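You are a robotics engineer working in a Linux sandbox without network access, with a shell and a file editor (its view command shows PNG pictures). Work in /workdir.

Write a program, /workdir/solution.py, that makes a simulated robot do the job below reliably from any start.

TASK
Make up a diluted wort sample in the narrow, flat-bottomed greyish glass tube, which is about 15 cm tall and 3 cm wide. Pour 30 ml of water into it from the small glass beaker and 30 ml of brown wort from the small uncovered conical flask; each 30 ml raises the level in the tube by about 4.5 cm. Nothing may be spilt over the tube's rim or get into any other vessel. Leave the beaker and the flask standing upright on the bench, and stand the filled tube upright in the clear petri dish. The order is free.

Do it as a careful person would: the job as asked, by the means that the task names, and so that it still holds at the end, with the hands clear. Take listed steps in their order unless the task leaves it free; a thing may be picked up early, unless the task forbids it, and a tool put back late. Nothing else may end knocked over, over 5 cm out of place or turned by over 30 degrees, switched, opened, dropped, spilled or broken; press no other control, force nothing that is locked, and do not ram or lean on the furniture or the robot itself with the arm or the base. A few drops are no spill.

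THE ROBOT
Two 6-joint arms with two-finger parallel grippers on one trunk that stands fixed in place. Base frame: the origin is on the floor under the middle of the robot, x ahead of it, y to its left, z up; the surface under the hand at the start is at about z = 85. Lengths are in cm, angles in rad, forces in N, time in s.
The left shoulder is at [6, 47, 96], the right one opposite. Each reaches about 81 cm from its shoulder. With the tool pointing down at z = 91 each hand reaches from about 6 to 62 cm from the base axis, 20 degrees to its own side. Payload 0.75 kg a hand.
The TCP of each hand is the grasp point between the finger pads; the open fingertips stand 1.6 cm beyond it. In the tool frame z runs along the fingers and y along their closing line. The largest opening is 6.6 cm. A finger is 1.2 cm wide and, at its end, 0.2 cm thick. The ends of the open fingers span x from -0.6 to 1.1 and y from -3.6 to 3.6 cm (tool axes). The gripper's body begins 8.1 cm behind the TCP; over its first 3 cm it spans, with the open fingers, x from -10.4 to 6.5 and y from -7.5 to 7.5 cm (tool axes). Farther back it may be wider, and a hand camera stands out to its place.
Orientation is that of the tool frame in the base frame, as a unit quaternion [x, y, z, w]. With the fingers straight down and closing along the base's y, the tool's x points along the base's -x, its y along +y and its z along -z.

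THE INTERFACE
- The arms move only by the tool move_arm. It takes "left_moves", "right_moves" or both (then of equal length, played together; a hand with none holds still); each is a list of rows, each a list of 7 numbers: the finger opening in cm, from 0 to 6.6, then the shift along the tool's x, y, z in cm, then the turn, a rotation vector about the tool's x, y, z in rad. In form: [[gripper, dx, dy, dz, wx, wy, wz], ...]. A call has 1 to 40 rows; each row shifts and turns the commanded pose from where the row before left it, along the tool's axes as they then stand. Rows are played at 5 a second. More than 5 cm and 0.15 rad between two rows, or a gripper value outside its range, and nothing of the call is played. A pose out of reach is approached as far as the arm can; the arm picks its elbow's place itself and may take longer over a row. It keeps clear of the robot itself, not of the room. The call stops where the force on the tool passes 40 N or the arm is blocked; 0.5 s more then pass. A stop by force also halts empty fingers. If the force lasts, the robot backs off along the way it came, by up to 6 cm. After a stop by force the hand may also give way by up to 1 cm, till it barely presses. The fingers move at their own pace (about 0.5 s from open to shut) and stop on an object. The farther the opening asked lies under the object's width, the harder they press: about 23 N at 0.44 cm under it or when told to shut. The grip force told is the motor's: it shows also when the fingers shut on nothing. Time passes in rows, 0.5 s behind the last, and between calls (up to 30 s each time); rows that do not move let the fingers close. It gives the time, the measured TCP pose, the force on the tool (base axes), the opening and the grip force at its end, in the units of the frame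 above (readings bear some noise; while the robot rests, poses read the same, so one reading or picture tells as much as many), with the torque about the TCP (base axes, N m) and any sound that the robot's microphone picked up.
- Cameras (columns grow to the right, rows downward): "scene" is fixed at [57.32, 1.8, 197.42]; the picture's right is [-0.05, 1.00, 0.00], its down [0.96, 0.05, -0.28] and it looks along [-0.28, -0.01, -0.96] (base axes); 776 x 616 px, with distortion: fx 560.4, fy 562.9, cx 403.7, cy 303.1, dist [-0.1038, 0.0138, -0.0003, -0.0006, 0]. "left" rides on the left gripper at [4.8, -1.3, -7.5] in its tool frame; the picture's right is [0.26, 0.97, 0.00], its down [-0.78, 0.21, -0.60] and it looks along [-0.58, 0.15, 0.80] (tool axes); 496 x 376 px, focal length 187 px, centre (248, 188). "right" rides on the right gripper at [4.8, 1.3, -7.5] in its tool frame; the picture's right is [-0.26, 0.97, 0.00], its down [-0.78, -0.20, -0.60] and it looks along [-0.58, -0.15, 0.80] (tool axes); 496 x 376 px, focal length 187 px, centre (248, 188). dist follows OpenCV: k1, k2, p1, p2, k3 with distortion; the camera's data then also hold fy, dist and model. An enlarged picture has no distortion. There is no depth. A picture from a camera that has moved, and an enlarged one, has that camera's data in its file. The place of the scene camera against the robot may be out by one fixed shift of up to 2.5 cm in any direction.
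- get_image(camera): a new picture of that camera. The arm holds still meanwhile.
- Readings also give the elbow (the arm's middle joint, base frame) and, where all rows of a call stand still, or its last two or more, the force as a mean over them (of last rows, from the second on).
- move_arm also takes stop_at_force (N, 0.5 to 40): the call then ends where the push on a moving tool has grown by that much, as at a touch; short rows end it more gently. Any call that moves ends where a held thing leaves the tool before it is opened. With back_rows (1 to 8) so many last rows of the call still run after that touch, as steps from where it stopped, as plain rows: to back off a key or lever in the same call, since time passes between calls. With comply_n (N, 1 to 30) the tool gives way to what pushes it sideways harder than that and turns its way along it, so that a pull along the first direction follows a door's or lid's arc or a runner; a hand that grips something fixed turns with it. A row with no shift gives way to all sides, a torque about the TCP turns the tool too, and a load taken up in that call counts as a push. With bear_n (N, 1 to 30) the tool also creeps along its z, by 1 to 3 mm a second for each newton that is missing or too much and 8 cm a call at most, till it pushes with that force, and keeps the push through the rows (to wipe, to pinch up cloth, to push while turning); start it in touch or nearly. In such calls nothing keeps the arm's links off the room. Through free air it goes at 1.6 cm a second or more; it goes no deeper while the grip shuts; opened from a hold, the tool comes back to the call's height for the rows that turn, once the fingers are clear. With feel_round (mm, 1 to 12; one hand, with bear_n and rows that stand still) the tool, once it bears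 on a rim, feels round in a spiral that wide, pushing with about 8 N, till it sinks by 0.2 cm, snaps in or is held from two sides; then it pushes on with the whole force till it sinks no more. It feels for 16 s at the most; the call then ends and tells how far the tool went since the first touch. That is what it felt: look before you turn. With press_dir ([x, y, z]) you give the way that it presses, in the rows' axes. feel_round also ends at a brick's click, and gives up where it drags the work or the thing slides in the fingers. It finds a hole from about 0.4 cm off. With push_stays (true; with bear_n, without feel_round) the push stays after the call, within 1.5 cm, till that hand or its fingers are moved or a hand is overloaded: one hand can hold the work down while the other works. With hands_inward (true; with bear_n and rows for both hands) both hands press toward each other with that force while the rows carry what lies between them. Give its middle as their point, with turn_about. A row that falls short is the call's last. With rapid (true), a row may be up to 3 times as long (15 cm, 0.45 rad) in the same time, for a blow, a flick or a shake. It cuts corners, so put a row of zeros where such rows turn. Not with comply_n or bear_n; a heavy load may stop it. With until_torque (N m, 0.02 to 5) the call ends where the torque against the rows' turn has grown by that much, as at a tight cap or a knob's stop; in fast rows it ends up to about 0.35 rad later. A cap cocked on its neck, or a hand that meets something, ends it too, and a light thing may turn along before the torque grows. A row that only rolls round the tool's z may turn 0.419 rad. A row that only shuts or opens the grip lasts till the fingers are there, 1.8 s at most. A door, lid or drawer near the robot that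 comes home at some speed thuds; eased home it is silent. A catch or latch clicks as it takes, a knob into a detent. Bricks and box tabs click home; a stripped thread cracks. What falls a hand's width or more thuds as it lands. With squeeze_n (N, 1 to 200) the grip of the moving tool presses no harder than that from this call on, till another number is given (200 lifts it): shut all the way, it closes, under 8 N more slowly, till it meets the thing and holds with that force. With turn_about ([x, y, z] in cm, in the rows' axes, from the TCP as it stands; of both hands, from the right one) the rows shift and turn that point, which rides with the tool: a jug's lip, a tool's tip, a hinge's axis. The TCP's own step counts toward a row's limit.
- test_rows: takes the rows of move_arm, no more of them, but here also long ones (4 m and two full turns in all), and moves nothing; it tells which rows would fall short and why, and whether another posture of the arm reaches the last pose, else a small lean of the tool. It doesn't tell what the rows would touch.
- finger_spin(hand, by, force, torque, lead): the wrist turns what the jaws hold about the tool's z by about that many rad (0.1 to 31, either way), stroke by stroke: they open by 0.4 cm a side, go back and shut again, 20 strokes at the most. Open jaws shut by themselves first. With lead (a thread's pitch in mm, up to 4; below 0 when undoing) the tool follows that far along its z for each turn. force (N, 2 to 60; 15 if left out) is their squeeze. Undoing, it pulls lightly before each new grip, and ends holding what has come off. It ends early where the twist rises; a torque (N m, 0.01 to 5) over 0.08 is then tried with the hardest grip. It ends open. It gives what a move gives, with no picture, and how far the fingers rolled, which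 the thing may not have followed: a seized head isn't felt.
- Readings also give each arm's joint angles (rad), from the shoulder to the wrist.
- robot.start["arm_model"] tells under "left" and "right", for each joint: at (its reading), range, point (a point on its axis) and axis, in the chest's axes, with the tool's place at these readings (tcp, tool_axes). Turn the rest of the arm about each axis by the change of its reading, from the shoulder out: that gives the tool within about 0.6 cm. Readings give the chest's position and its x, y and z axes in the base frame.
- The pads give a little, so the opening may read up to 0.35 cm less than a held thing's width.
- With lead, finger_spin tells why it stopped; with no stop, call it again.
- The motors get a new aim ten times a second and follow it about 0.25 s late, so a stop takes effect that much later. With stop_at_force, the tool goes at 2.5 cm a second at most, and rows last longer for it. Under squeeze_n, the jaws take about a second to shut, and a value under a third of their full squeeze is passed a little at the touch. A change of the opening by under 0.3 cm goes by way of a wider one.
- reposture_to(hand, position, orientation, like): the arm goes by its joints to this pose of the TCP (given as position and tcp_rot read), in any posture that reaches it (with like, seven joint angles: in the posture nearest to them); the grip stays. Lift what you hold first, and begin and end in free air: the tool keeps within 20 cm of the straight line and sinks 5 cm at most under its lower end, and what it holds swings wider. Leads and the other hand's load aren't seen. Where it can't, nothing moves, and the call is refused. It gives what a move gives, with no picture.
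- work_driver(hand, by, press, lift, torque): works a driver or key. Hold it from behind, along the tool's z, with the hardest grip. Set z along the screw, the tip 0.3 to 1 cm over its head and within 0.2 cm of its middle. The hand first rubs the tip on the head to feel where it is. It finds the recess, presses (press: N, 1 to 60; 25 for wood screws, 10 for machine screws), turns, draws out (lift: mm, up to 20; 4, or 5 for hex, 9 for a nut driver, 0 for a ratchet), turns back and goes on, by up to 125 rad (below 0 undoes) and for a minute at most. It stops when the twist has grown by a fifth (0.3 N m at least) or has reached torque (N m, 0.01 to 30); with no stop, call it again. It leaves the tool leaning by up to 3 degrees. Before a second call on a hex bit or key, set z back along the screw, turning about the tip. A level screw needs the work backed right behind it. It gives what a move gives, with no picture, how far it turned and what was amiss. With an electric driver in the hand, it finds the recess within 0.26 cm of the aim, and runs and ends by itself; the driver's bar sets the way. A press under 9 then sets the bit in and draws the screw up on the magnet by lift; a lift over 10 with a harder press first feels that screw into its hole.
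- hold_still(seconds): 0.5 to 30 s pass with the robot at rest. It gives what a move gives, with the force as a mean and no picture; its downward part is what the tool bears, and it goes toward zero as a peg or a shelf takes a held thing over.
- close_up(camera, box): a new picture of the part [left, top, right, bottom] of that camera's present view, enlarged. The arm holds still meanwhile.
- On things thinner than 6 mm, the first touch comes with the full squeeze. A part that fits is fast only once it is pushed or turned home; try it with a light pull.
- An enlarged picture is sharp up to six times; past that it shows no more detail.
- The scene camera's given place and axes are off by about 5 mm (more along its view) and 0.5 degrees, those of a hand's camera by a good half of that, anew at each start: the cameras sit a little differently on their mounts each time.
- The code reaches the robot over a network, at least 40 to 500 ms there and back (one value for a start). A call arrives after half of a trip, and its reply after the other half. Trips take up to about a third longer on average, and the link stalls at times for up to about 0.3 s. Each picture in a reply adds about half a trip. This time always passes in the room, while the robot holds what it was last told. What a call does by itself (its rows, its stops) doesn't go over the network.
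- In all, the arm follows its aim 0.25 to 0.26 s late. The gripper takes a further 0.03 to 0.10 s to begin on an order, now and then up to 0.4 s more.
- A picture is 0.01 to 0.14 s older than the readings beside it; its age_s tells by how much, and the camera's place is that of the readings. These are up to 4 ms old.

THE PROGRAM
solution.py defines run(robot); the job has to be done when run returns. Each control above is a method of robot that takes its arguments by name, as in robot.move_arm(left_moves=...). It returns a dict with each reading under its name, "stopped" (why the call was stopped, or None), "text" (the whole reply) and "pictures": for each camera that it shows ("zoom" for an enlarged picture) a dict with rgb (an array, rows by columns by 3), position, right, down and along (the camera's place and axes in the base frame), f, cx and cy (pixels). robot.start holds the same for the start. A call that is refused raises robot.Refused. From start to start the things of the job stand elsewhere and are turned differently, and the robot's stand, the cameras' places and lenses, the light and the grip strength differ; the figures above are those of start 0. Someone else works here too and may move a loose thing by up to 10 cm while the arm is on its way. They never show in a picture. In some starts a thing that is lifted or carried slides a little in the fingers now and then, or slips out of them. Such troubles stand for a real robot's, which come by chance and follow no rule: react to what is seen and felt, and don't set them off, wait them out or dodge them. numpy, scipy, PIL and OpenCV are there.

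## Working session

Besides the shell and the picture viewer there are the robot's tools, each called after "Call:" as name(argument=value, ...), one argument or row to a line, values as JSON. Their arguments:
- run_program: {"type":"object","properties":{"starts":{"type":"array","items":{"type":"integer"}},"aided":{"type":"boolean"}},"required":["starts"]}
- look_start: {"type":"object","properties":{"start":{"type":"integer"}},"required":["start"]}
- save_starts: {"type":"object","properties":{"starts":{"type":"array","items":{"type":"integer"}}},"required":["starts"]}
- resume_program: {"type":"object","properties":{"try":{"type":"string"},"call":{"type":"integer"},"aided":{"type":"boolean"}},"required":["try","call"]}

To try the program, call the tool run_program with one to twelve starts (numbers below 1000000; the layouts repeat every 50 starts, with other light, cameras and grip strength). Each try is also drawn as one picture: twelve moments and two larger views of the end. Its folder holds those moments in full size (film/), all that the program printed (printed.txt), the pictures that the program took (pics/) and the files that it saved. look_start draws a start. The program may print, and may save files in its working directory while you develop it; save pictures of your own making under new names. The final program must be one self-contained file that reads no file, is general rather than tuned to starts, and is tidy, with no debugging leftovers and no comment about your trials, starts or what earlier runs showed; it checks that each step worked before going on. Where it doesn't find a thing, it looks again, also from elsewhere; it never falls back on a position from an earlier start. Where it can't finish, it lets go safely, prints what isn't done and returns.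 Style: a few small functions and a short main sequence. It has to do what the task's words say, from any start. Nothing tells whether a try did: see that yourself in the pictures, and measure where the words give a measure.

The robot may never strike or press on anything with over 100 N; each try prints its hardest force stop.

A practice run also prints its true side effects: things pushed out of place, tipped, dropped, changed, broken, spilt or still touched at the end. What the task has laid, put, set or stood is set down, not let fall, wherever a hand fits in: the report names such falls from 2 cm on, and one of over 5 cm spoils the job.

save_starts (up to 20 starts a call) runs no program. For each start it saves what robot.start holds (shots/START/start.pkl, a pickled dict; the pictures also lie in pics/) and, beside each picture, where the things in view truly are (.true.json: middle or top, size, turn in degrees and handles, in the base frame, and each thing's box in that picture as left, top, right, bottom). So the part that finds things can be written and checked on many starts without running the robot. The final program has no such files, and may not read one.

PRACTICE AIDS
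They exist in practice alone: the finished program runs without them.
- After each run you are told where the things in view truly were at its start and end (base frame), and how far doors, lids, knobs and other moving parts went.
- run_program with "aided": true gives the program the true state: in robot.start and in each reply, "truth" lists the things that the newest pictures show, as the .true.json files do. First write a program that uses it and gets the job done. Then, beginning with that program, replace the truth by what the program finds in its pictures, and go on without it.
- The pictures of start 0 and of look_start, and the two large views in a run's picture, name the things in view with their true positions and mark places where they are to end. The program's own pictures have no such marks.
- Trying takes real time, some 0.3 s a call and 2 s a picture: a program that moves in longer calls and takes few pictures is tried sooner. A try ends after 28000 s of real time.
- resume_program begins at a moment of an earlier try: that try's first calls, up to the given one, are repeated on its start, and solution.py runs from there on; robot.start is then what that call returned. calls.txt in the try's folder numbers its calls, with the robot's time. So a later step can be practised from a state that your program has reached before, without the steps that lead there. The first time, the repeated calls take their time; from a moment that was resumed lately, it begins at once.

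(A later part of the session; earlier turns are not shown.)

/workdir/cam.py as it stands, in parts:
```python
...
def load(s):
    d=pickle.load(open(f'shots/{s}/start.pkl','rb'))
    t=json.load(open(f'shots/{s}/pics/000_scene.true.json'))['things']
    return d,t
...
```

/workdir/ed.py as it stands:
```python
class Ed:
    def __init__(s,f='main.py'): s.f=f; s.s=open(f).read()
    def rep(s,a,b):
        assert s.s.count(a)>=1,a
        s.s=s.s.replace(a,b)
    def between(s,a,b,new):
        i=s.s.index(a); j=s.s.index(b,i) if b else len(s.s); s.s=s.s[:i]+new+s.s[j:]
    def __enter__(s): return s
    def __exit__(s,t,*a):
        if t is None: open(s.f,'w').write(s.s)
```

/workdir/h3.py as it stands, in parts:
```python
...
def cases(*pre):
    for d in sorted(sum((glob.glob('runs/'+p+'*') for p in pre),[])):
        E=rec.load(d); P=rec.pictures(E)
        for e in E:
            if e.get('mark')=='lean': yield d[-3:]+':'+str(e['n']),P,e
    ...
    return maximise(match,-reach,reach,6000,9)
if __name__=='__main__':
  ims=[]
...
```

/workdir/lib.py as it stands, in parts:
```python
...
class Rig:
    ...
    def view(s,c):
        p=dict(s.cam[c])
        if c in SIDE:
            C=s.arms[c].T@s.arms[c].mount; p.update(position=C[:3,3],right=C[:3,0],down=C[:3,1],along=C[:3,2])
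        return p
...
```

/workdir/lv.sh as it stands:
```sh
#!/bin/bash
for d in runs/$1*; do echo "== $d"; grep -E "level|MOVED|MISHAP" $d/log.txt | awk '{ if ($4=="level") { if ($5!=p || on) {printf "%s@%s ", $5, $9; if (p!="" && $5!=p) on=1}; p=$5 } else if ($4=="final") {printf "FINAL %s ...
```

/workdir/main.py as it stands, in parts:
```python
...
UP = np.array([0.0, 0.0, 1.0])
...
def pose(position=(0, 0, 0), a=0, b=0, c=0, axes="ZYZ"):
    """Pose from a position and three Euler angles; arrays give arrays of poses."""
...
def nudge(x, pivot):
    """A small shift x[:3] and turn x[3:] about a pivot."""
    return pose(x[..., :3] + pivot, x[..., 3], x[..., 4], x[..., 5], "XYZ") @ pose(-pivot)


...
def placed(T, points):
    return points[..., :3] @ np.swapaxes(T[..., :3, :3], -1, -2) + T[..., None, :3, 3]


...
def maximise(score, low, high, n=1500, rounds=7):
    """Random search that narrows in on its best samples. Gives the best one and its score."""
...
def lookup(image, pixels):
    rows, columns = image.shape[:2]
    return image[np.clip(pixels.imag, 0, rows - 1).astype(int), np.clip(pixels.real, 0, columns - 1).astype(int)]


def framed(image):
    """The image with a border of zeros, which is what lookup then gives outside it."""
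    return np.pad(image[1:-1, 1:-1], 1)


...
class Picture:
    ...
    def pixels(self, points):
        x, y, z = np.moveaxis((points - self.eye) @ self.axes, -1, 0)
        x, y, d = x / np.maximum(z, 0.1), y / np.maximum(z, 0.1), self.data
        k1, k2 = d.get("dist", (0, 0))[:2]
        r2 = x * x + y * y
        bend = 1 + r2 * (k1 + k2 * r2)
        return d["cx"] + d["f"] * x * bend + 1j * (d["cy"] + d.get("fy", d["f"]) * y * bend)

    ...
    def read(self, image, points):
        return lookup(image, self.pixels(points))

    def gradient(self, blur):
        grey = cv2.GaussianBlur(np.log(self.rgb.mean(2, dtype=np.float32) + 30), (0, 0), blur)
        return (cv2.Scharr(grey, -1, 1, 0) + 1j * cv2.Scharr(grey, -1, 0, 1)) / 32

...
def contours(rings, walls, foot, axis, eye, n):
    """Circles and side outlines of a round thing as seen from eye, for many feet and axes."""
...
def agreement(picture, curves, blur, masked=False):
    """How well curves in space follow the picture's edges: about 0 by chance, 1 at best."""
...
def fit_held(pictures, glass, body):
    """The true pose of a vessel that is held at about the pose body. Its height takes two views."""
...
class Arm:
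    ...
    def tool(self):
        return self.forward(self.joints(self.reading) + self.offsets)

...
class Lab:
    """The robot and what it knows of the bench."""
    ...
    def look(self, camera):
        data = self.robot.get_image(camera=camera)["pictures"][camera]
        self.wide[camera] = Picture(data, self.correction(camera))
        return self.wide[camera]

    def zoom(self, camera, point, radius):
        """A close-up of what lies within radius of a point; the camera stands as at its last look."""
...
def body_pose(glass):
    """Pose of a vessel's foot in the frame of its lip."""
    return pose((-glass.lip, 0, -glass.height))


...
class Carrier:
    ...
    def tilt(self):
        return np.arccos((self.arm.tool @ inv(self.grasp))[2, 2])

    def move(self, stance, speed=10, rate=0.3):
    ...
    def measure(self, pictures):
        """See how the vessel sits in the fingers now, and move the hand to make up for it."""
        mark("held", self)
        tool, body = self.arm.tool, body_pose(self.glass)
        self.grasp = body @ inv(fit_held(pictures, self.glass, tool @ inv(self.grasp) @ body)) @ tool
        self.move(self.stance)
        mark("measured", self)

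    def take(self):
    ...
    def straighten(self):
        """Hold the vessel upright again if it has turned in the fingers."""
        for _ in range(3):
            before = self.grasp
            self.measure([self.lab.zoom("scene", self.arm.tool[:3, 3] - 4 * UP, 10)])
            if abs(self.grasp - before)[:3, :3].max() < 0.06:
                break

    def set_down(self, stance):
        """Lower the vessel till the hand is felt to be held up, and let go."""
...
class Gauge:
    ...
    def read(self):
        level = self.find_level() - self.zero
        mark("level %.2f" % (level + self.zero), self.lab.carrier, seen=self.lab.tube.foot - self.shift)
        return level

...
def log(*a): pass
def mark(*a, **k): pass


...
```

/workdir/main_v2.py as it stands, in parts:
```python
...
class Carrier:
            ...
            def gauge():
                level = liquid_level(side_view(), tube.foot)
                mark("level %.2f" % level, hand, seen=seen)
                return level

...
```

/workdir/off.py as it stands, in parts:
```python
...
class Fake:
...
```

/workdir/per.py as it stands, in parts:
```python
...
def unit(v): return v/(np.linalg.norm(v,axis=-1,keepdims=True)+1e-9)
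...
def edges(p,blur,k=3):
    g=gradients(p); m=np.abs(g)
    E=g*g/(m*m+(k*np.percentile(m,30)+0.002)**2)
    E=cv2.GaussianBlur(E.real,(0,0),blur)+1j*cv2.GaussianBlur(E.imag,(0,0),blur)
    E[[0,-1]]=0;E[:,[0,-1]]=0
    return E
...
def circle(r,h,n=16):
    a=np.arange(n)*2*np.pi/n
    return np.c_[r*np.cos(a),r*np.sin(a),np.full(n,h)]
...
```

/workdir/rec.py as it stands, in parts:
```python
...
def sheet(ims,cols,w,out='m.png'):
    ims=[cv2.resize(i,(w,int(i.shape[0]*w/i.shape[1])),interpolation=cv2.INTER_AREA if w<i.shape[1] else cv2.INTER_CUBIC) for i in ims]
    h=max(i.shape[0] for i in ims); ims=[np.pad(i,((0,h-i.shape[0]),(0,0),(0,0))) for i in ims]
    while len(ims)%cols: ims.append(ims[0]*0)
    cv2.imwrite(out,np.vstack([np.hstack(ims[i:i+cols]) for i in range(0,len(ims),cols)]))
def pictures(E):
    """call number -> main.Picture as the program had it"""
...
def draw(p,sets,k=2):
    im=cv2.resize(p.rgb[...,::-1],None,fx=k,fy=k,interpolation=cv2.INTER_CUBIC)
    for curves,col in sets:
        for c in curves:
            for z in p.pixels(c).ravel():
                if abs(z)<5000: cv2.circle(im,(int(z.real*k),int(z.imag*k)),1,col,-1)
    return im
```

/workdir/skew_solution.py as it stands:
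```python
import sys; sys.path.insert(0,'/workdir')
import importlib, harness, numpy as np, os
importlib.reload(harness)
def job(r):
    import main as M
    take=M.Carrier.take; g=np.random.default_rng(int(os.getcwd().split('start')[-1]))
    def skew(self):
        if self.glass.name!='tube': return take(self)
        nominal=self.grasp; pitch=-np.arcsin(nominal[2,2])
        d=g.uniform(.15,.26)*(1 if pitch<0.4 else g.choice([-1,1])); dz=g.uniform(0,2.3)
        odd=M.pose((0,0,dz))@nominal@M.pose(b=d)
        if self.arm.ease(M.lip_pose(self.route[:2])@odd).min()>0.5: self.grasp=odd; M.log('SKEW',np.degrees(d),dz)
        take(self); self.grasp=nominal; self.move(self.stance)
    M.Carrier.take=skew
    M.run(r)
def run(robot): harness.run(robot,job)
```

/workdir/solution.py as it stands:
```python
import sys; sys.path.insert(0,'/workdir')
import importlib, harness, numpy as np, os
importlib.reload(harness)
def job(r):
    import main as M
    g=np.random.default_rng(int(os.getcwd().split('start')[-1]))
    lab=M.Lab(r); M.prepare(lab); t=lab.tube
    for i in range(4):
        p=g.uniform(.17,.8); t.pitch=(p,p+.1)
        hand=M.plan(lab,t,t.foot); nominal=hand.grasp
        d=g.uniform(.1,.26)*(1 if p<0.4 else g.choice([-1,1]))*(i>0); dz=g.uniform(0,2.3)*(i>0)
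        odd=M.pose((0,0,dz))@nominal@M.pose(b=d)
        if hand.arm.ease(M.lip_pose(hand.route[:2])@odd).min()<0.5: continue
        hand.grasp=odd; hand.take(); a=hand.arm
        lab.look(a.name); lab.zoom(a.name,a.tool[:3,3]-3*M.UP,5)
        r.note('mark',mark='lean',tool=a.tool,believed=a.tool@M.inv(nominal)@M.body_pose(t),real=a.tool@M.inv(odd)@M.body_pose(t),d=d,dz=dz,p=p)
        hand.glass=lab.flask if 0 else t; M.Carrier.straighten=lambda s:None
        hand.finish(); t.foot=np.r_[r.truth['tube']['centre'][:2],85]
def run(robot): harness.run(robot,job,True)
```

View /workdir/m.png

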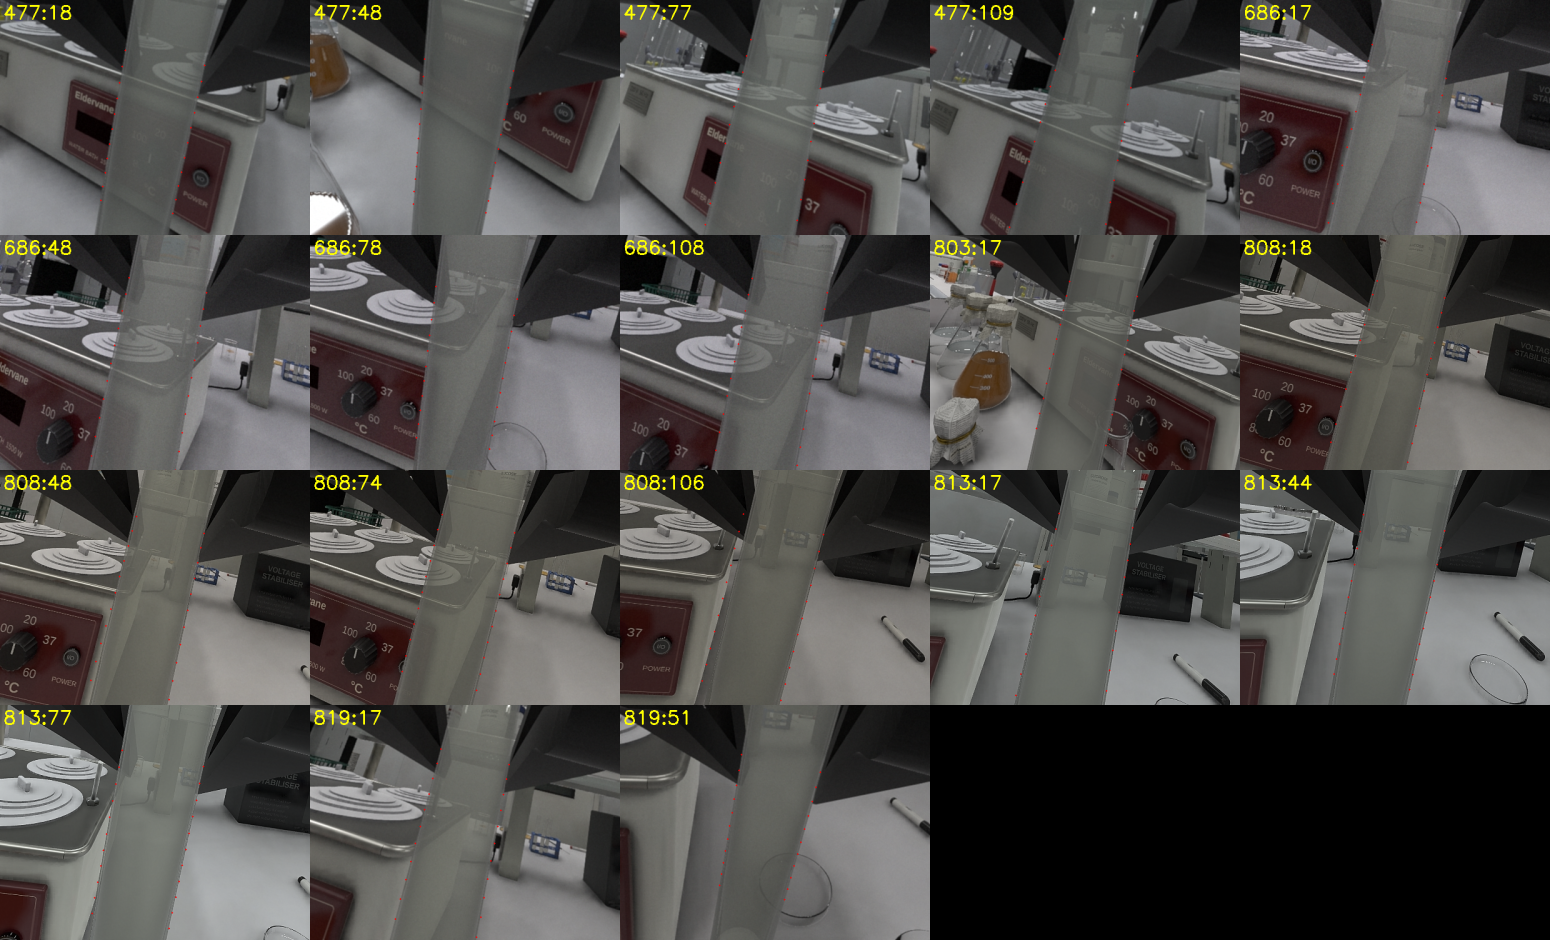

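```bash
cd /workdir; cat > h4.py <<'E'
from h3 import *
def fit2(p,body,lo,blur,pw):
    grad=framed(p.gradient(blur)); walls=((1.56,lo),(1.56,11.5))
    def match(x):
        T=body@nudge(x,pivot); px=p.pixels(np.array(contours((),walls,T[:,:3,3],T[:,:3,2],p.eye,300)))
        along=px[...,-1:]-px[...,:1]
        return (abs((lookup(grad,px)*abs(along)/along).imag)**pw).mean((0,2))
    reach=np.array([.4,1.3,0,.35,.07,0])
    return maximise(match,-reach,reach,6000,10)
R=[]
for name,P,e in cases('032'):
    z=P[e['n']](); B=e['believed']; true=Rotation.from_matrix((inv(B)@e['real'])[:3,:3]).as_rotvec()[0]
    r=[np.degrees(fit2(z,B,*a)[0][3]-true) for a in((4.5,1.5,.5),(4.5,1.5,.5),(4.5,2.5,.5),(4.5,1.5,1),(2,1.5,.5),(4.5,1.0,.5))]
    R.append(r); print(name,np.array(r))
print(abs(np.array(R)).max(0),np.std(R,0))
E
python3 h4.py; for s in 803 819; do grep ' fit ' runs/032_start$s/log.txt | tail -2; grep hover runs/032_start$s/log.txt | tail -1; done; grep -B3 'dish is not' runs/031_start819/log.txt | cut -c1-200; grep -B6 -A1 MISHAP runs/031_start803/log.txt | cut -c1-170
```

```text
477:18 [ 0.53  0.72  0.31  0.58 -0.66  0.37]
477:48 [-0.25 -0.12 -0.58 -0.19 -0.86 -0.53]
477:77 [-0.12 -0.22 -0.64 -0.1  -0.4   0.04]
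477:109 [ 0.07  0.05 -0.12  0.09 -0.1   0.06]
686:17 [-0.89 -0.99  1.86  2.45 -0.68  0.01]
686:48 [-1.36 -1.18 -1.38 -1.32 -1.18 -1.33]
686:78 [ 0.27 -0.05  0.28 -0.18 -0.91  0.  ]
686:108 [-0.26 -0.29  0.33  0.08 -0.83 -0.05]
803:17 [-0.49 -0.73 -0.96 -0.57 -0.72 -0.4 ]
808:18 [-0.86 -0.81 -0.79 -0.77 -1.46 -0.42]
808:48 [-1.86 -1.77  5.49  6.3  -3.09 -1.71]
808:74 [ 0.06  0.18  0.01  0.09 -6.65  0.02]
808:106 [7.63 7.69 7.41 7.91 5.9  7.39]
813:17 [ 1.07  0.92  1.29  0.87 20.05  0.92]
813:44 [-1.47 -1.33 -1.02 -1.55 -1.81 -1.11]
813:77 [-0.69 -0.57 -0.37 -0.57 -1.1  -0.74]
819:17 [-0.43 -0.5  -0.58 -0.32 -0.35 -0.37]
819:51 [-0.77 -0.68 -0.96 -0.64 -0.69 -0.4 ]
[ 7.63  7.69  7.41  7.91 20.05  7.39] [1.98 1.97 2.26 2.44 5.28 1.87]
#37 t=72 fit tube [33.82 16.83 85.  ] 0.26
#39 t=72 fit tube [35.13 17.12 85.27] 0.24
#35 t=72 MARK hover tube w=6.59 tilt 0.5 true 0 true-believed [ 0.07 -0.08 -5.16] lag [-0.09  0.04  0.16]
#78 t=125 fit tube [53.04  4.29 85.  ] 0.58
#80 t=125 fit tube [54.9  3.8 85.3] 0.08
#76 t=125 MARK hover tube w=6.59 tilt 0.2 true 0 true-believed [-0.07  0.01 -4.98] lag [ 0.08  0.   -0.02]
#338 t=608 MARK ~ tube w=2.92 tilt 1.1 true 13 true-believed [ 0.7  -0.2  -1.62] lag [-0.19  0.15 -0.75]
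#340 t=608 fit dish [63.96 -4.64 85.  ] 0.16
#342 t=608 fit dish [64.86 -4.68 85.11] 0.0
#342 t=608 MISHAP the dish is not seen where it was
#316 t=638 heldfit [ 0.12 -0.24  0.  ] [ 2.92 -1.88] 0.23 0.2
#317 t=642 MARK ~ tube w=2.96 tilt 0.3 true 4 true-believed [-0.11  0.83 -1.71] lag [-0.1   0.2   0.08]
#317 t=642 MARK measured tube w=2.96 tilt 0.3 true 4 true-believed [-0.11  0.83 -1.71] lag [-0.1   0.2   0.08]
#318 t=643 move_arm TEXT ['stopped in row 4 (right hand): the force on the tool passed its limit at 40 N (the readings are from after the stop); the commanded pose is now
#318 t=643 INCH [ 0.86  1.09  0.3  -0.23  0.96  0.38]
#321 t=649 move_arm TEXT ['stopped in row 4 (right hand): the force on the tool passed its limit at 40 N (the readings are from after the stop); the commanded pose is now
#321 t=649 MISHAP stopped in row 4 (right hand): the force on the tool passed its limit at 40 N (the readings are from after the stop); the commanded pose is now the meas
#322 t=650 MARK ~ tube w=2.96 tilt 0.4 true 4 true-believed [-0.16  0.67 -1.62] lag [-0.02 -0.22  0.18]
```

```bash
cd /workdir; sed -i 's/for a in((4.5,1.5,.5).*$/for a in((4.5,1.0,.25),(4.5,0.7,.5),(4.5,0.7,.25),(5.5,1.0,.35))]+[np.degrees(fit(z,B,.35,b)[0][3]-true) for b in(.4,.8)]/' h4.py; python3 h4.py | tail -11
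```

```text
803:17 [-0.65 -0.53 -0.51  0.34  3.16  0.6 ]
808:18 [-0.25 -0.99 -0.38 -0.43 -1.45 -1.33]
808:48 [-1.99 -1.72 -0.47 -1.69 -1.83  6.06]
808:74 [-0.06  0.05 -0.08  0.37  0.6   0.36]
808:106 [ 7.72  3.72  7.86  9.1  -3.    5.41]
813:17 [1.01 0.84 0.77 0.98 2.04 0.75]
813:44 [-1.02 -1.22 -1.17 -1.34 -0.96 -0.88]
813:77 [-0.73 -0.84 -0.6  -0.46  1.01  0.01]
819:17 [-0.45 -0.69 -0.39 -0.56  0.58  0.36]
819:51 [-0.37 -0.4  -0.48 -0.51  0.62  0.55]
[7.72 3.72 7.86 9.1  3.16 6.06] [2.03 1.24 2.02 2.27 1.48 1.95]
```

```bash
cd /workdir; cat > h5.py <<'E'
from h3 import *
for name,P,e in cases('032_start808'):
  if name=='808:106':
    z=P[e['n']](); B=e['believed']; grad=framed(z.gradient(0.8)); walls=((1.56,4.5),(1.56,11.5))
    def match(x):
        T=B@nudge(x,pivot); px=z.pixels(np.array(contours((),walls,T[:,:3,3],T[:,:3,2],z.eye,300)))
        along=px[...,-1:]-px[...,:1]
        return (abs((lookup(grad,px)*abs(along)/along).imag)**.5).mean((0,2))
    for a in range(-12,5,2):
        r=np.array([.4,1.3,0,.017,.07,0]); c=np.array([0,0,0,np.radians(a),0,0]); x,s=maximise(match,c-r,c+r,5000,10); print(a,x[:2],np.degrees(x[3:5]),round(float(s),4))
    cv2.imwrite('m.png',np.hstack([z.rgb[::-1,::-1,::-1],np.repeat(np.clip(abs(grad)**.5*1200,0,255)[::-1,::-1,None],3,2)]))
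E
python3 h5.py
```

```text
-12 [-0.02  0.3 ] [-11.24  -2.65] 0.2951
-10 [-0.01  0.25] [-10.32  -2.53] 0.3009
-8 [-0.01  0.78] [-7.28 -2.8 ] 0.2927
-6 [-0.01  0.64] [-5.48 -2.75] 0.3049
-4 [-0.01  0.57] [-4.57 -2.78] 0.3051
-2 [-0.02  0.25] [-1.22 -2.91] 0.3173
0 [-0.01  0.21] [-0.61 -2.78] 0.3189
2 [-0.    0.09] [ 1.03 -2.68] 0.3024
4 [-0.   -0.02] [ 3.03 -2.59] 0.2765[ WARN:0@2.547] global loadsave.cpp:1063 imwrite_ Unsupported depth image for selected encoder is fallbacked to CV_8U.
```

View /workdir/m.png

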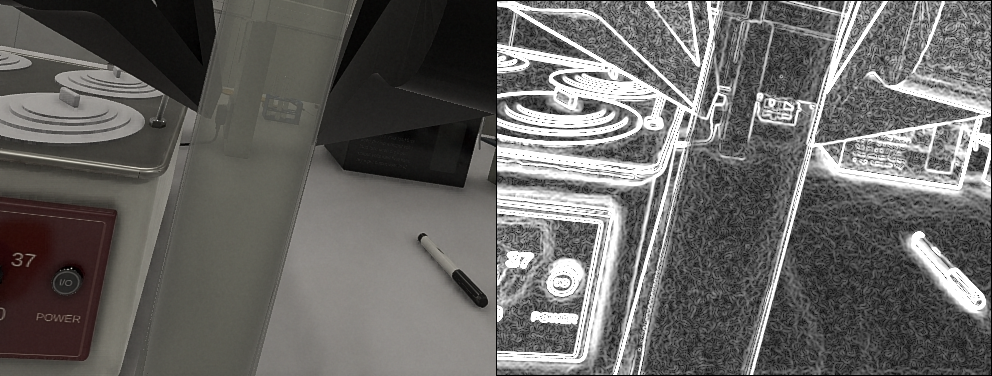

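```bash
cd /workdir; cat > h4.py <<'E'
from h3 import *
def fit2(p,body,inner,blur,pw):
    grad=framed(p.gradient(blur))
    def match(x):
        T=body@nudge(x,pivot); C=sum((contours((),((r,4.5),(r,11.5)),T[:,:3,3],T[:,:3,2],p.eye,180) for r in(1.56,inner)),[])
        if not pw: return agreement(p,C,blur)
        px=p.pixels(np.array(C)); along=px[...,-1:]-px[...,:1]
        return (abs((lookup(grad,px)*abs(along)/along).imag)**pw).mean((0,2))
    reach=np.array([.4,1.3,0,.35,.07,0])
    return maximise(match,-reach,reach,8000,10)
R=[]
for name,P,e in cases('032'):
    z=P[e['n']](); B=e['believed']; true=Rotation.from_matrix((inv(B)@e['real'])[:3,:3]).as_rotvec()[0]
    r=[np.degrees(fit2(z,B,*a)[0][3]-true) for a in((1.46,1,.5),(1.43,1,.5),(1.46,1.5,.5),(1.46,.5,0),(1.46,1,0),(1.43,1,0),(1.46,2,0))]
    R.append(r)
    if '808' in name: print(name,np.array(r))
print(abs(np.array(R)).max(0),np.std(R,0))
E
python3 h4.py
```

```text
808:18 [-0.92 -1.65 -0.52 -0.55 -0.73 -1.26 -0.66]
808:48 [-2.34 -2.83  4.27 -2.82  1.9   1.73  3.11]
808:74 [-0.55 -0.28 -1.75  0.77 -0.39 -0.62 -1.56]
808:106 [ 4.97  3.85  6.24 -1.61  8.63  7.7   9.17]
[4.97 3.85 6.24 2.82 8.63 7.7  9.17] [1.76 1.33 2.27 1.29 2.21 2.27 2.54]
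```

```bash
cd /workdir; python3 - <<'E'
from ed import Ed
with Ed() as e:
    e.rep(" Its height takes two views.","")
    e.rep("reach = np.r_[(0.8, 1.5, 1.5) if len(pictures) > 1 else (1.4, 1.8, 0), 0.33, 0.1, 0]","reach = np.array([0.8, 1.5, 1.5, 0.3, 0.1, 0])")
    e.rep("(1 - 0.1 * ((x / (reach + 1e-9)) ** 2).sum(1))","(1 - 0.1 * ((x[:, :5] / reach[:5]) ** 2).sum(1))")
    e.rep('''def beaker_rim(''','''def fit_swung(picture, tube, body):
    """The true pose of a tube that may have swung in the fingers, from its walls as their own camera sees them."""
    pivot, reach = tube.grip_at[1] * UP, np.array([0.4, 1.3, 0, 0.4, 0.07, 0])

    def match(x):
        T = body @ nudge(x, pivot)
        return sum(agreement(picture, contours((), ((r, 4.5), (r, 11.5)), T[:, :3, 3], T[:, :3, 2], picture.eye, 180), 0.5)
                   for r in (tube.radius, tube.radius - 0.1)) / 2

    x, score = maximise(match, -reach, reach, 9000, 10)
    log("swung", x[:2], np.degrees(x[3:5]), round(float(score), 2))
    return body @ nudge(x, pivot) if score > 0.25 else body


def beaker_rim(''')
    e.rep('''    def tilt(self):
        return np.arccos((self.arm.tool @ inv(self.grasp))[2, 2])
''','''    def body(self):
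        return self.arm.tool @ inv(self.grasp) @ body_pose(self.glass)
''')
    e.rep("tilts.append(hand.tilt)","tilts.append(np.arccos(hand.body[2, 2]))")
    e.between("    def measure(self","    def take(self",'''    def adopt(self, body):
        """Note how the vessel is seen to sit in the fingers, and move the hand to make up for it."""
        mark("held", self)
        self.grasp = body_pose(self.glass) @ inv(body) @ self.arm.tool
        self.move(self.stance)
        mark("measured", self)

''')
    e.between("    def straighten(self","    def set_down(self",'''    def straighten(self):
        """Hold the tube upright again if it has swung in the fingers."""
        for _ in range(3):
            self.lab.look(self.arm.name)
            seen = fit_swung(self.lab.zoom(self.arm.name, self.arm.tool[:3, 3] - 3 * UP, 5), self.glass, self.body)
            mark("lean", self)
            if norm((seen - self.body)[:3, 2]) < 0.08:
                break
            self.adopt(seen)

''')
    e.rep('hand.measure([gauge.view(middle), lab.zoom("scene", middle, 10)])','hand.adopt(fit_held([gauge.view(middle), lab.zoom("scene", middle, 10)], glass, hand.body))')
E
cp skew_solution.py solution.py; sed -i 's/harness.run(robot,job)/harness.run(robot,job,True)/' solution.py; bash lv.sh 031; for d in runs/031*; do grep -E "measured flask" $d/log.txt | cut -c1-110; done
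```

```text
== runs/031_start477
0.30@70.7 0.65@84.9 1.15@85.1 1.60@85.5 2.10@86.0 2.70@86.7 3.45@86.9 3.90@86.7 4.10@86.7 4.30@87.1 4.85@71.5 4.90@71.5 FINAL 4.90
#245 t=419 MISHAP the beaker slipped from the fingers
4.80@56.2 5.85@55.8 5.85@55.8 FINAL 5.85
8.65@56.1 FINAL 8.65
9.30@56.2 9.35@56.2 FINAL 9.35
== runs/031_start686
0.30@70.7 1.20@84.8 2.00@85.1 2.45@85.5 2.95@85.8 3.55@86.4 4.40@86.7 4.60@71.4 4.60@71.5 FINAL 4.60
4.70@55.8 6.65@55.6 6.65@55.5 FINAL 6.65
8.70@56.2 FINAL 8.70
9.60@56.0 9.55@56.0 FINAL 9.55
#358 t=646 MOVED tube [62.8, 3.6, 92.2] [61.4, 1.7, 87.9] 82 [14.21, 25.27, 117.54] [63.82, 4.75, 102.84]
#410 t=726 MISHAP not seen standing on the bench: tube
#439 t=758 MISHAP there is no free way to handle the tube
#444 t=758 MISHAP there is no free way to handle the tube
== runs/031_start803
0.30@70.9 1.60@85.8 1.90@86.3 2.45@86.8 3.25@87.4 3.80@87.4 4.10@87.4 4.50@88.2 5.10@71.2 5.10@71.1 FINAL 5.10
5.05@55.9 6.60@55.7 6.60@55.7 FINAL 6.60
8.85@55.8 8.75@56.0 FINAL 8.75
9.95@56.1 FINAL 9.95
#321 t=649 MISHAP stopped in row 4 (right hand): the force on the tool passed its limit at 40 N (the readings are from after the stop); the commanded 
== runs/031_start808
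0.30@70.6 1.90@86.1 2.75@86.5 3.25@87.1 4.05@87.3 4.40@87.3 4.80@71.0 4.80@71.1 FINAL 4.80
4.55@55.5 4.60@55.5 6.55@55.7 6.55@55.7 FINAL 6.55
8.65@55.5 FINAL 8.65
9.40@55.6 9.45@55.6 FINAL 9.45
== runs/031_start813
0.30@71.5 0.35@82.9 0.30@83.7 0.30@84.1 0.30@84.5 3.10@85.0 3.65@85.1 4.20@85.1 4.45@71.4 4.40@71.5 FINAL 4.40
4.55@55.4 5.75@55.8 5.75@55.9 FINAL 5.75
8.20@55.6 8.25@55.6 FINAL 8.25
8.95@56.0 FINAL 8.95
== runs/031_start819
0.30@70.8 0.85@84.7 1.65@85.4 1.90@85.8 2.35@86.1 2.85@86.3 3.20@86.9 3.90@87.3 4.35@87.2 4.85@71.2 4.85@71.1 FINAL 4.85
4.80@55.3 4.85@55.3 6.20@55.6 6.25@55.6 FINAL 6.25
8.85@56.0 FINAL 8.85
9.45@55.8 FINAL 9.45
#342 t=608 MISHAP the dish is not seen where it was
#151 t=317 MARK measured flask w=3.24 tilt 71.0 true 70 true-believed [ 0.57  0.51 -0.07] lag [ 0.06  0.08 -0.
#151 t=343 MARK measured flask w=3.20 tilt 71.1 true 70 true-believed [-0.03  0.18 -0.09] lag [-0.04  0.2   0.
#117 t=320 MARK measured flask w=3.33 tilt 70.7 true 69 true-believed [ 0.17  0.59 -0.31] lag [-0.04  0.03  0.
#137 t=354 MARK measured flask w=3.37 tilt 70.9 true 69 true-believed [-0.35 -0.97  0.08] lag [-0.06  0.17  0.
#114 t=284 MARK measured flask w=3.28 tilt 71.2 true 71 true-believed [ 0.3  -0.32 -0.12] lag [ 0.04 -0.03 -0.
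#155 t=337 MARK measured flask w=3.40 tilt 70.9 true 70 true-believed [-0.45 -0.71 -0.08] lag [0.12 0.14 0.03]
```

```bash
cd /workdir; cat show.py | head -20; for s in 813 808 686; do grep -E "MARK level.*flask" runs/031_start$s/log.txt | awk '{printf "%s:%s ",$1,$5}' | tail -c 170; echo; done
```

```text
"""show.py rundir cols width n1 n2 ... : montage of the pictures of those calls (hand pictures turned upright)"""
import sys,cv2,rec,numpy as np
E=rec.load('runs/'+sys.argv[1]); P={e['n']:e for e in E if e.get('pics')}
ims=[]
for n in map(int,sys.argv[4:]):
    n=min(P,key=lambda k:abs(k-n)); e=P[n]; im=cv2.imread(e['file'])
    if e['kw']['camera']!='scene': im=im[::-1,::-1].copy()
    cv2.putText(im,str(n),(5,25),0,.8,(0,0,255),2); ims.append(im)
rec.sheet(ims,int(sys.argv[2]),int(sys.argv[3]))
#127:0.30 #129:0.30 #131:0.30 #133:0.30 #135:0.30 #137:0.30 #139:0.30 #141:0.30 #143:0.35 #145:0.30 #147:0.30 #149:0.30 #151:3.10 #153:3.65 #155:4.20 #160:4.45 #162:4.40 
#159:0.30 #161:0.30 #163:0.30 #165:0.30 #167:0.30 #169:0.30 #171:0.30 #173:0.30 #175:0.30 #177:0.30 #179:1.90 #181:2.75 #183:3.25 #185:4.05 #187:4.40 #192:4.80 #194:4.80 
#168:0.30 #170:0.30 #172:0.30 #174:0.30 #176:0.30 #178:0.30 #180:0.30 #182:0.30 #184:0.30 #186:1.20 #188:2.00 #190:2.45 #192:2.95 #194:3.55 #196:4.40 #201:4.60 #203:4.60 
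```

```bash
cd /workdir; cat > show2.py <<'E'
"""show2.py run:n,n,n ... : middle strips of hand close-ups"""
import sys,cv2,rec,numpy as np
ims=[]
for a in sys.argv[1:]:
    run,ns=a.split(':'); E=rec.load('runs/'+run); P={e['n']:e for e in E if e.get('pics')}
    for n in map(int,ns.split(',')):
        im=cv2.imread(P[n]['file'])[::-1,::-1][:,150:346].copy(); cv2.putText(im,run[-3:]+':'+str(n),(3,15),0,.5,(0,0,255),1); ims.append(im)
rec.sheet(ims,6,260)
E
python3 show2.py 031_start813:141,143,145,147,149,151 031_start808:173,175,177,179,181,185
```

```text
(no output)
```

View /workdir/m.png

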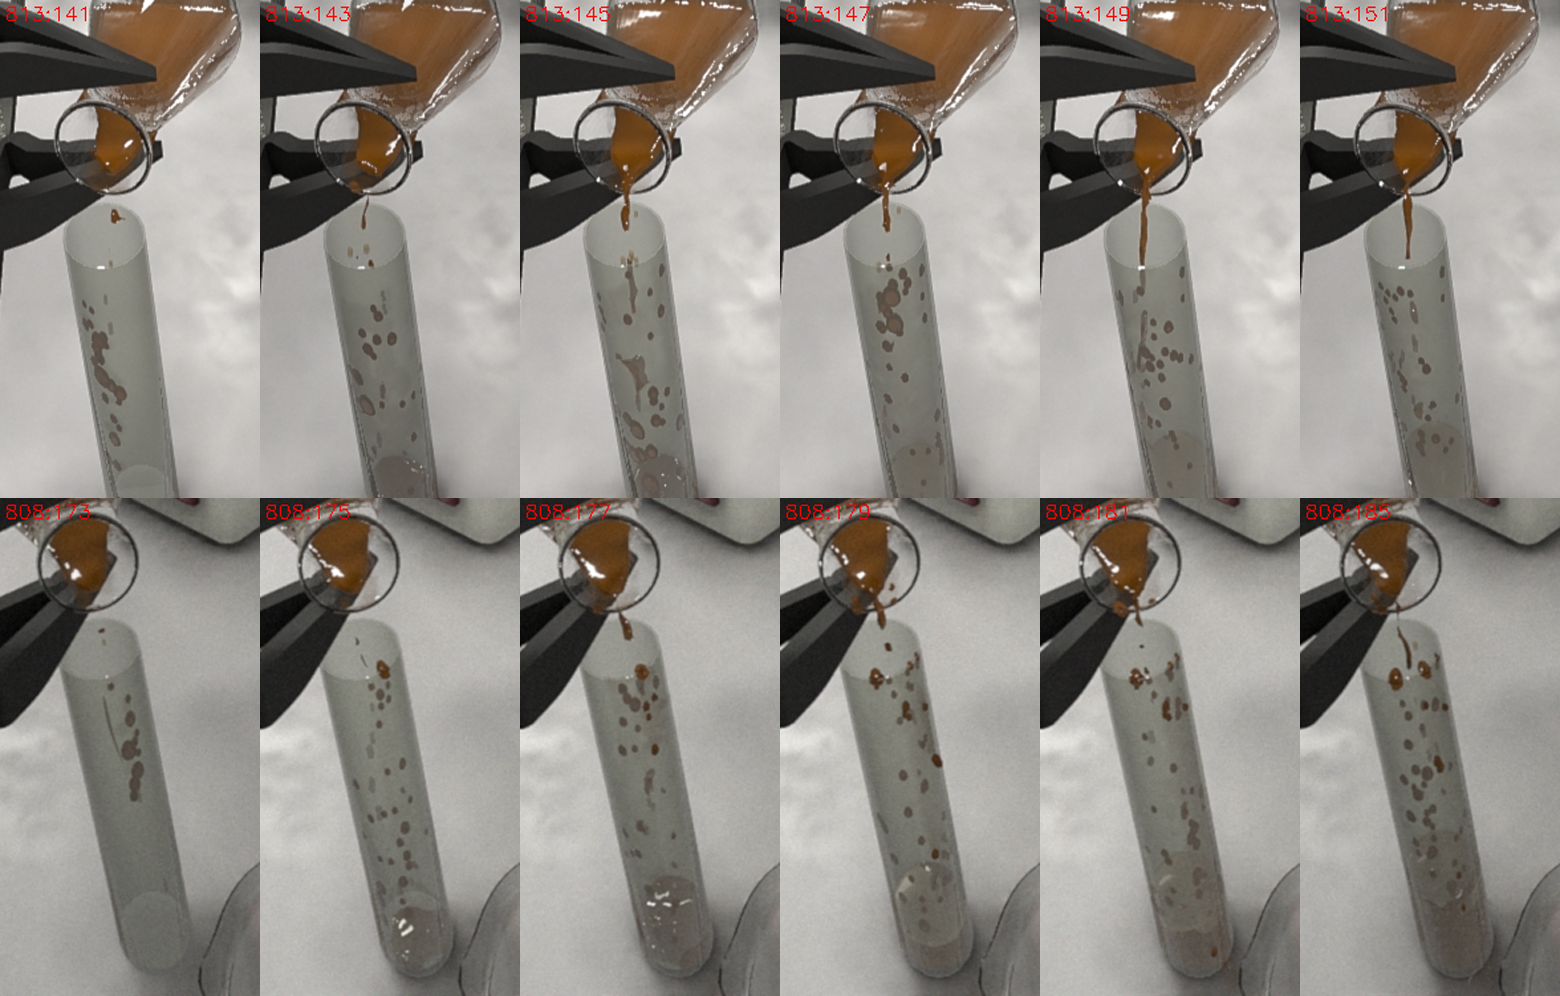

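```bash
cd /workdir; cat > aim.py <<'E'
"""true lip against true mouth while pouring"""
import rec,glob,sys,numpy as np,main as M,off,cam
from main import *
lab=M.Lab(off.Fake(cam.load(0)[0])); R={'flask':[],'beaker':[]}
for d in sorted(sum((glob.glob('runs/'+p+'*') for p in sys.argv[1:]),[])):
    E=rec.load(d); o=d[5:].replace('start','')
    for name in R:
        g=getattr(lab,name); v=[]
        for i,e in enumerate(E):
            if e.get('mark')=='~' and e['glass']==name and np.arccos(e['believed'][2,2])>g.onset-0.03:
                B=e['believed']; h=np.arctan2(B[1,2],B[0,2]); t=e['truth'][name]
                lip=placed(pose(t['centre'],h,np.radians(t['tilt'])),np.array([[g.lip,0,g.height/2]]))[0]
                bl=placed(B,np.array([[g.lip,0,g.height]]))[0]; Rz=pose(a=h)[:3,:3]
                v.append(np.r_[(lip-e['truth']['tube']['centre']-7.5*UP)@Rz,(bl-e['tube']-15*UP)@Rz]); last=i
        if v:
            eye=[x['eye'] for x in E[:last] if x['call']=='picture' and x['eye'][2]<150][-1]; c=(eye-E[last]['tube'])@Rz
            m=np.mean(v,0); R[name].append(m); o+=f' | {m[:3]} bel {m[3:]} az {np.arctan2(c[1],c[0]):.1f}'
    print(o.replace('0.','.').replace('  ',' '))
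for k,v in R.items(): print(k,np.mean(v,0),np.std(v,0))
E
python3 aim.py 025 028 031; grep watch runs/031_start813/log.txt | tail -2
```

```text
025_111 | [.18 .14 1.04] bel [-.33 .21 1.97] az .8 | [-.54 -.07 .75] bel [-.46 -.04 .97] az -.9
025_162 | [-.65 .24 1.64] bel [-.3 -.  1.84] az 1.0 | [-.59 -.07 1.07] bel [-.48 -.03 1.19] az -1.1
025_215 | [-.43 .03 1.52] bel [-.43 -.04 1.5 ] az .8 | [-.43 .03 .8 ] bel [-.5 -.03 .87] az -1.1
025_268 | [-.29 -.17 1.6 ] bel [-.42 -.02 1.56] az -.1 | [-.32 -.1  1.08] bel [-.49 -.03 .8 ] az -1.1
025_320 | [-.09 .1  2.07] bel [-.29 .09 2.01] az 1.0 | [-.46 .06 .94] bel [-.43 .09 .89] az 1.8
025_37 | [-.51 .07 1.57] bel [-.45 .  1.58] az .5 | [-.45 -.  1.16] bel [-.51 -.04 1.09] az 1.1
025_372 | [-.19 .04 1.83] bel [-.23 .02 1.79] az .8 | [-.35 -.33 .97] bel [-.41 .06 .77] az -1.1
025_425 | [-.52 -.14 1.76] bel [-.46 -.02 1.86] az .8 | [-.22 .01 .76] bel [-.37 -.02 .8 ] az 1.4
028_111 | [-.07 .01 .49] bel [-.49 .01 1.49] az .8 | [-.66 -.02 .81] bel [-.48 -.04 .97] az -1.0
028_372 | [-.19 .08 1.83] bel [-.28 .03 1.79] az .7 | [-.62 -.12 .86] bel [-.45 -.1  .88] az -1.1
028_477
028_529 | [-.76 .13 1.52] bel [-.44 .1  1.56] az 1.5 | [-.48 -.14 1.08] bel [-.42 -.05 .98] az -1.6
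028_581 | [-.26 -.06 1.82] bel [-.35 -.03 1.73] az .8 | [-.58 .12 1.06] bel [-.58 .09 1.12] az -1.1
028_633 | [-.22 -.06 2.13] bel [-.24 -.09 1.98] az -1.6 | [-.22 -.18 1.03] bel [-.51 -.07 1.03] az -.4
028_686
028_738 | [-.41 .24 1.87] bel [-.37 .21 1.86] az 1.0 | [-.55 .1  1.19] bel [-.52 -.07 1.12] az -1.4
028_789 | [-.57 .26 1.58] bel [-.44 -.01 1.74] az 1.0 | [-.68 .1  .76] bel [-.44 .11 .82] az -1.4
031_477 | [-.31 .14 1.86] bel [-.23 .08 1.82] az .8 | [-.4 -.09 .74] bel [-.55 .02 .84] az -.8
031_686 | [-.46 .02 1.7 ] bel [-.49 -.04 1.67] az .8 | [-.57 -.01 .78] bel [-.5  .05 .92] az -1.1
031_803 | [-.37 .05 1.66] bel [-.35 .1  1.74] az .7 | [-.47 -.16 .73] bel [-.46 .04 .74] az -1.1
031_808 | [.36 .36 1.85] bel [-.52 .16 1.74] az -.1 | [-.64 -.2  .76] bel [-.48 .01 .94] az -1.1
031_813 | [-.45 .24 1.65] bel [-.6  .02 1.77] az .4 | [-.59 .04 .95] bel [-.56 .  .88] az -1.1
031_819 | [-.24 .22 1.89] bel [-.3  .23 1.84] az .9 | [-.46 .12 1.29] bel [-.48 .03 1.26] az -1.1
flask [-0.31  0.09  1.66 -0.38  0.05  1.76] [0.26 0.13 0.34 0.1  0.09 0.15]
beaker [-0.49 -0.04  0.93 -0.48  0.    0.95] [0.13 0.12 0.17 0.05 0.06 0.14]
#87 t=236 watch [ 0.39 18.   33.61  0.89] -0.54 [0.87 1.23 1.49 4.74 0.81]
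#188 t=367 watch [-1.07 23.53 30.27  1.02] -0.12 [1.61 0.96 4.05 3.49 4.24]
```

```bash
cd /workdir; for r in 025_start111 028_start111 031_start808; do grep -E -A3 "MARK held flask.*tilt 7" runs/$r/log.txt | grep -v '~' | cut -c1-130; done; cat > h6.py <<'E'
import rec,main as M,numpy as np,off,cam,cv2,glob,sys
from main import *
lab=M.Lab(off.Fake(cam.load(0)[0]))
def cases(name,*pre):
    for d in sorted(sum((glob.glob('runs/'+p+'*') for p in pre),[])):
        E=rec.load(d); P=rec.pictures(E)
        for i,e in enumerate(E):
            if 'seen' in e: shift=e['tube']-e['seen']
            if e.get('mark')=='held' and e['glass']==name and e['n'] in P and e['believed'][2,2]<0.8:
                a,b=P[e['n']-1](),P[e['n']](); a.eye+=shift
                m=next(x for x in E[i:] if x.get('mark')=='measured'); e['fit']=e['tool']@inv(m['tool'])@m['believed']; e['shift']=shift
                yield d[5:].replace('start',''),[a,b],e
if __name__=='__main__':
    ims=[]; g=lab.flask
    for n,ps,e in cases('flask',*sys.argv[1:]):
        print(n,e['shift'],e['tube']-e['truth']['tube']['centre'])
        for p in ps:
            im=rec.draw(p,[(contours((g.profile[0],g.rings[-1]),g.profile,X[:3,3],X[:3,2],p.eye,60),c) for X,c in((e['believed'],(255,0,0)),(e['fit'],(0,0,255)))],1)
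            ims.append(im[::-1,::-1].copy() if p.camera!='scene' else im)
    rec.sheet(ims[::2]+ims[1::2],3,520)
E
python3 h6.py 025_start111 028_start111 031_start808
```

```text
#135 t=290 MARK held flask w=3.50 tilt 71.1 true 71 true-believed [ 0.17 -0.39 -0.79] lag [ 0.15 -0.02 -0.27]
#135 t=290 heldfit [ 0.27 -0.24 -0.17] [ 1.36 -1.9 ] 0.22 0.26
#136 t=292 MARK measured flask w=3.50 tilt 71.1 true 71 true-believed [ 0.17 -0.4  -0.8 ] lag [ 0.15 -0.01 -0.26]
#104 t=181 MARK held flask w=3.42 tilt 71.0 true 72 true-believed [ 0.15 -0.28 -0.81] lag [ 0.05 -0.04  0.63]
#104 t=181 heldfit [ 0.27 -0.32 -0.33] [1.53 0.15] 0.2 0.25
#105 t=183 MARK measured flask w=3.42 tilt 71.5 true 72 true-believed [ 0.26 -0.27 -0.76] lag [-0.09 -0.04 -0.43]
#136 t=350 MARK held flask w=3.37 tilt 70.6 true 69 true-believed [-0.31 -0.81 -0.29] lag [-0.04  0.04  1.11]
#136 t=350 heldfit [ 0.25 -0.14 -0.23] [1.31 0.25] 0.4 0.4
#137 t=354 MARK measured flask w=3.37 tilt 70.9 true 69 true-believed [-0.35 -0.97  0.08] lag [-0.06  0.17  0.38]
025_111 [-0.02 -0.71 -0.19] [-0.44 -0.03 -7.5 ]
028_111 [-0.04 -0.72 -0.22] [-0.43 -0.08 -7.5 ]
031_808 [-0.29 -0.89  0.23] [ 0.14  0.16 -7.5 ]
```

View /workdir/m.png

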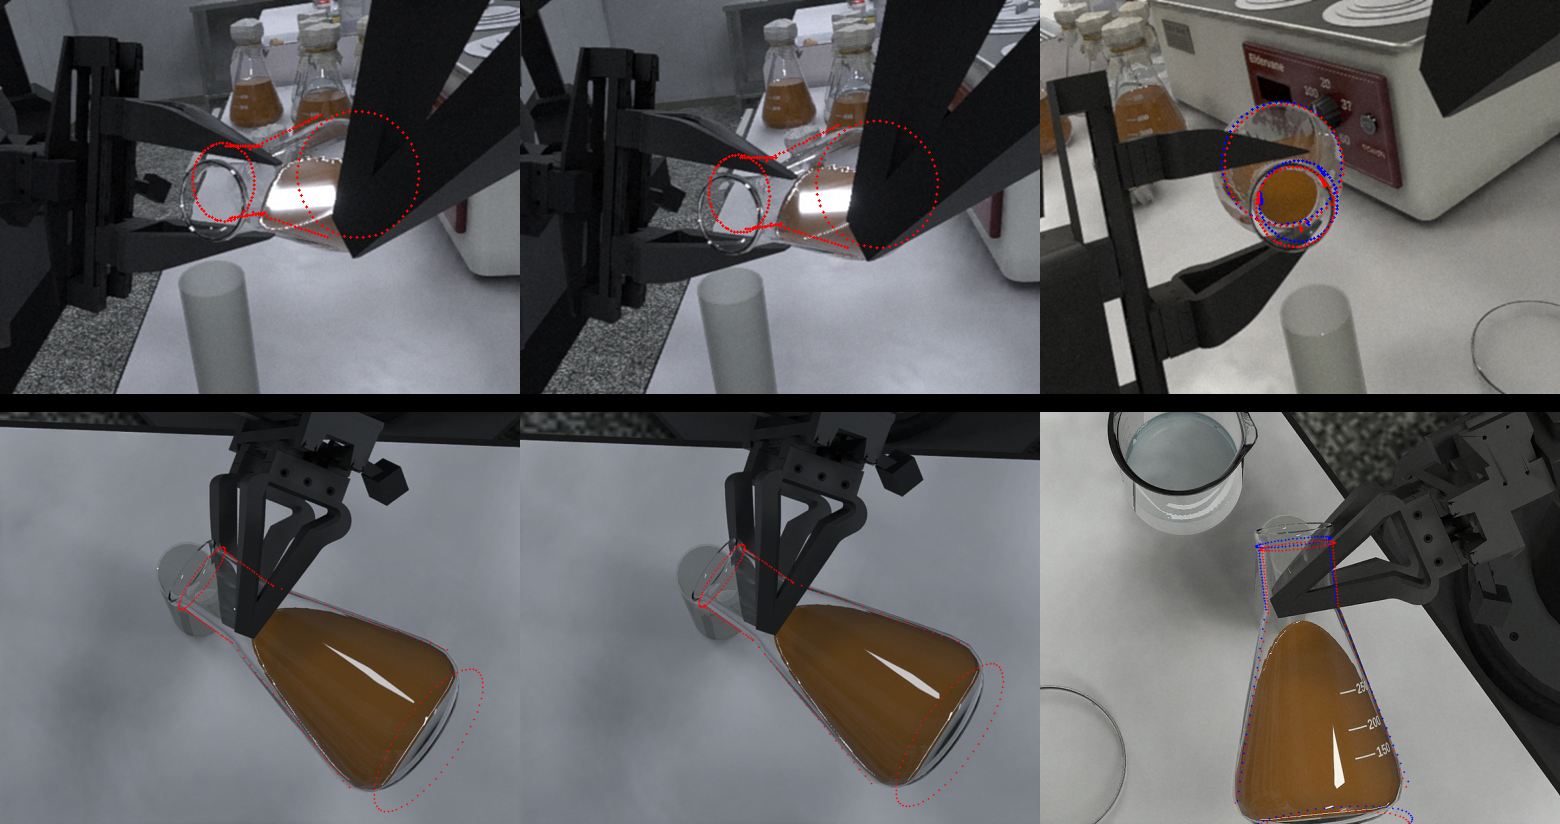

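```bash
cd /workdir; cat > h7.py <<'E'
from h6 import *
import pickle
C={}
for name in('flask','beaker'):
    C[name]=[]
    for n,ps,e in cases(name,'022','023','025','026','027','028','031'):
        for p in ps: p.edges(2.0); p.edges(5.0)
        C[name].append((n,ps,e))
    print(name,len(C[name]))
pickle.dump(C,open('held.pkl','wb'))
g=lab.flask; ims=[]
for n,ps,e in C['flask'][-8:]:
    p=ps[1]; B=e['fit']; h=np.arctan2(B[1,2],B[0,2]); t=e['truth']['flask']
    T=pose(t['centre']+(e['tube']+7.5*UP-e['truth']['tube']['centre']),h,np.radians(t['tilt']))@pose(-7.1*UP)
    ax=T[:3,2]; v=unit(np.cross(ax,p.eye-T[:3,3])); H,Rr=np.mgrid[15.5:-1.5:-1/28,-5.5:5.5:1/28]
    im=p.read(p.rgb,T[:3,3]+H[...,None]*ax+Rr[...,None]*v)[...,::-1].copy()
    for s in(1,-1):
        for (r0,h0),(r1,h1) in zip(g.profile,g.profile[1:]):
            for u in np.linspace(0,1,int(2*(h1-h0))+2): cv2.circle(im,(int((5.5+s*(r0+u*(r1-r0)))*28),int((15.5-h0-u*(h1-h0))*28)),1,(0,0,255),-1)
    ims.append(im)
rec.sheet(ims,4,380)
E
python3 h7.py
```

```text
Traceback (most recent call last):
  File "/workdir/h7.py", line 6, in <module>
    for n,ps,e in cases(name,'022','023','025','026','027','028','031'):
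                  ~~~~~^^^^^^^^^^^^^^^^^^^^^^^^^^^^^^^^^^^^^^^^^^^^^^^^
  File "/workdir/h6.py", line 6, in cases
    E=rec.load(d); P=rec.pictures(E)
  File "/workdir/rec.py", line 31, in load
    with open(d+'/rec.pkl','rb') as f:
         ~~~~^^^^^^^^^^^^^^^^^^^
FileNotFoundError: [Errno 2] No such file or directory: 'runs/026_start372/rec.pkl'
```

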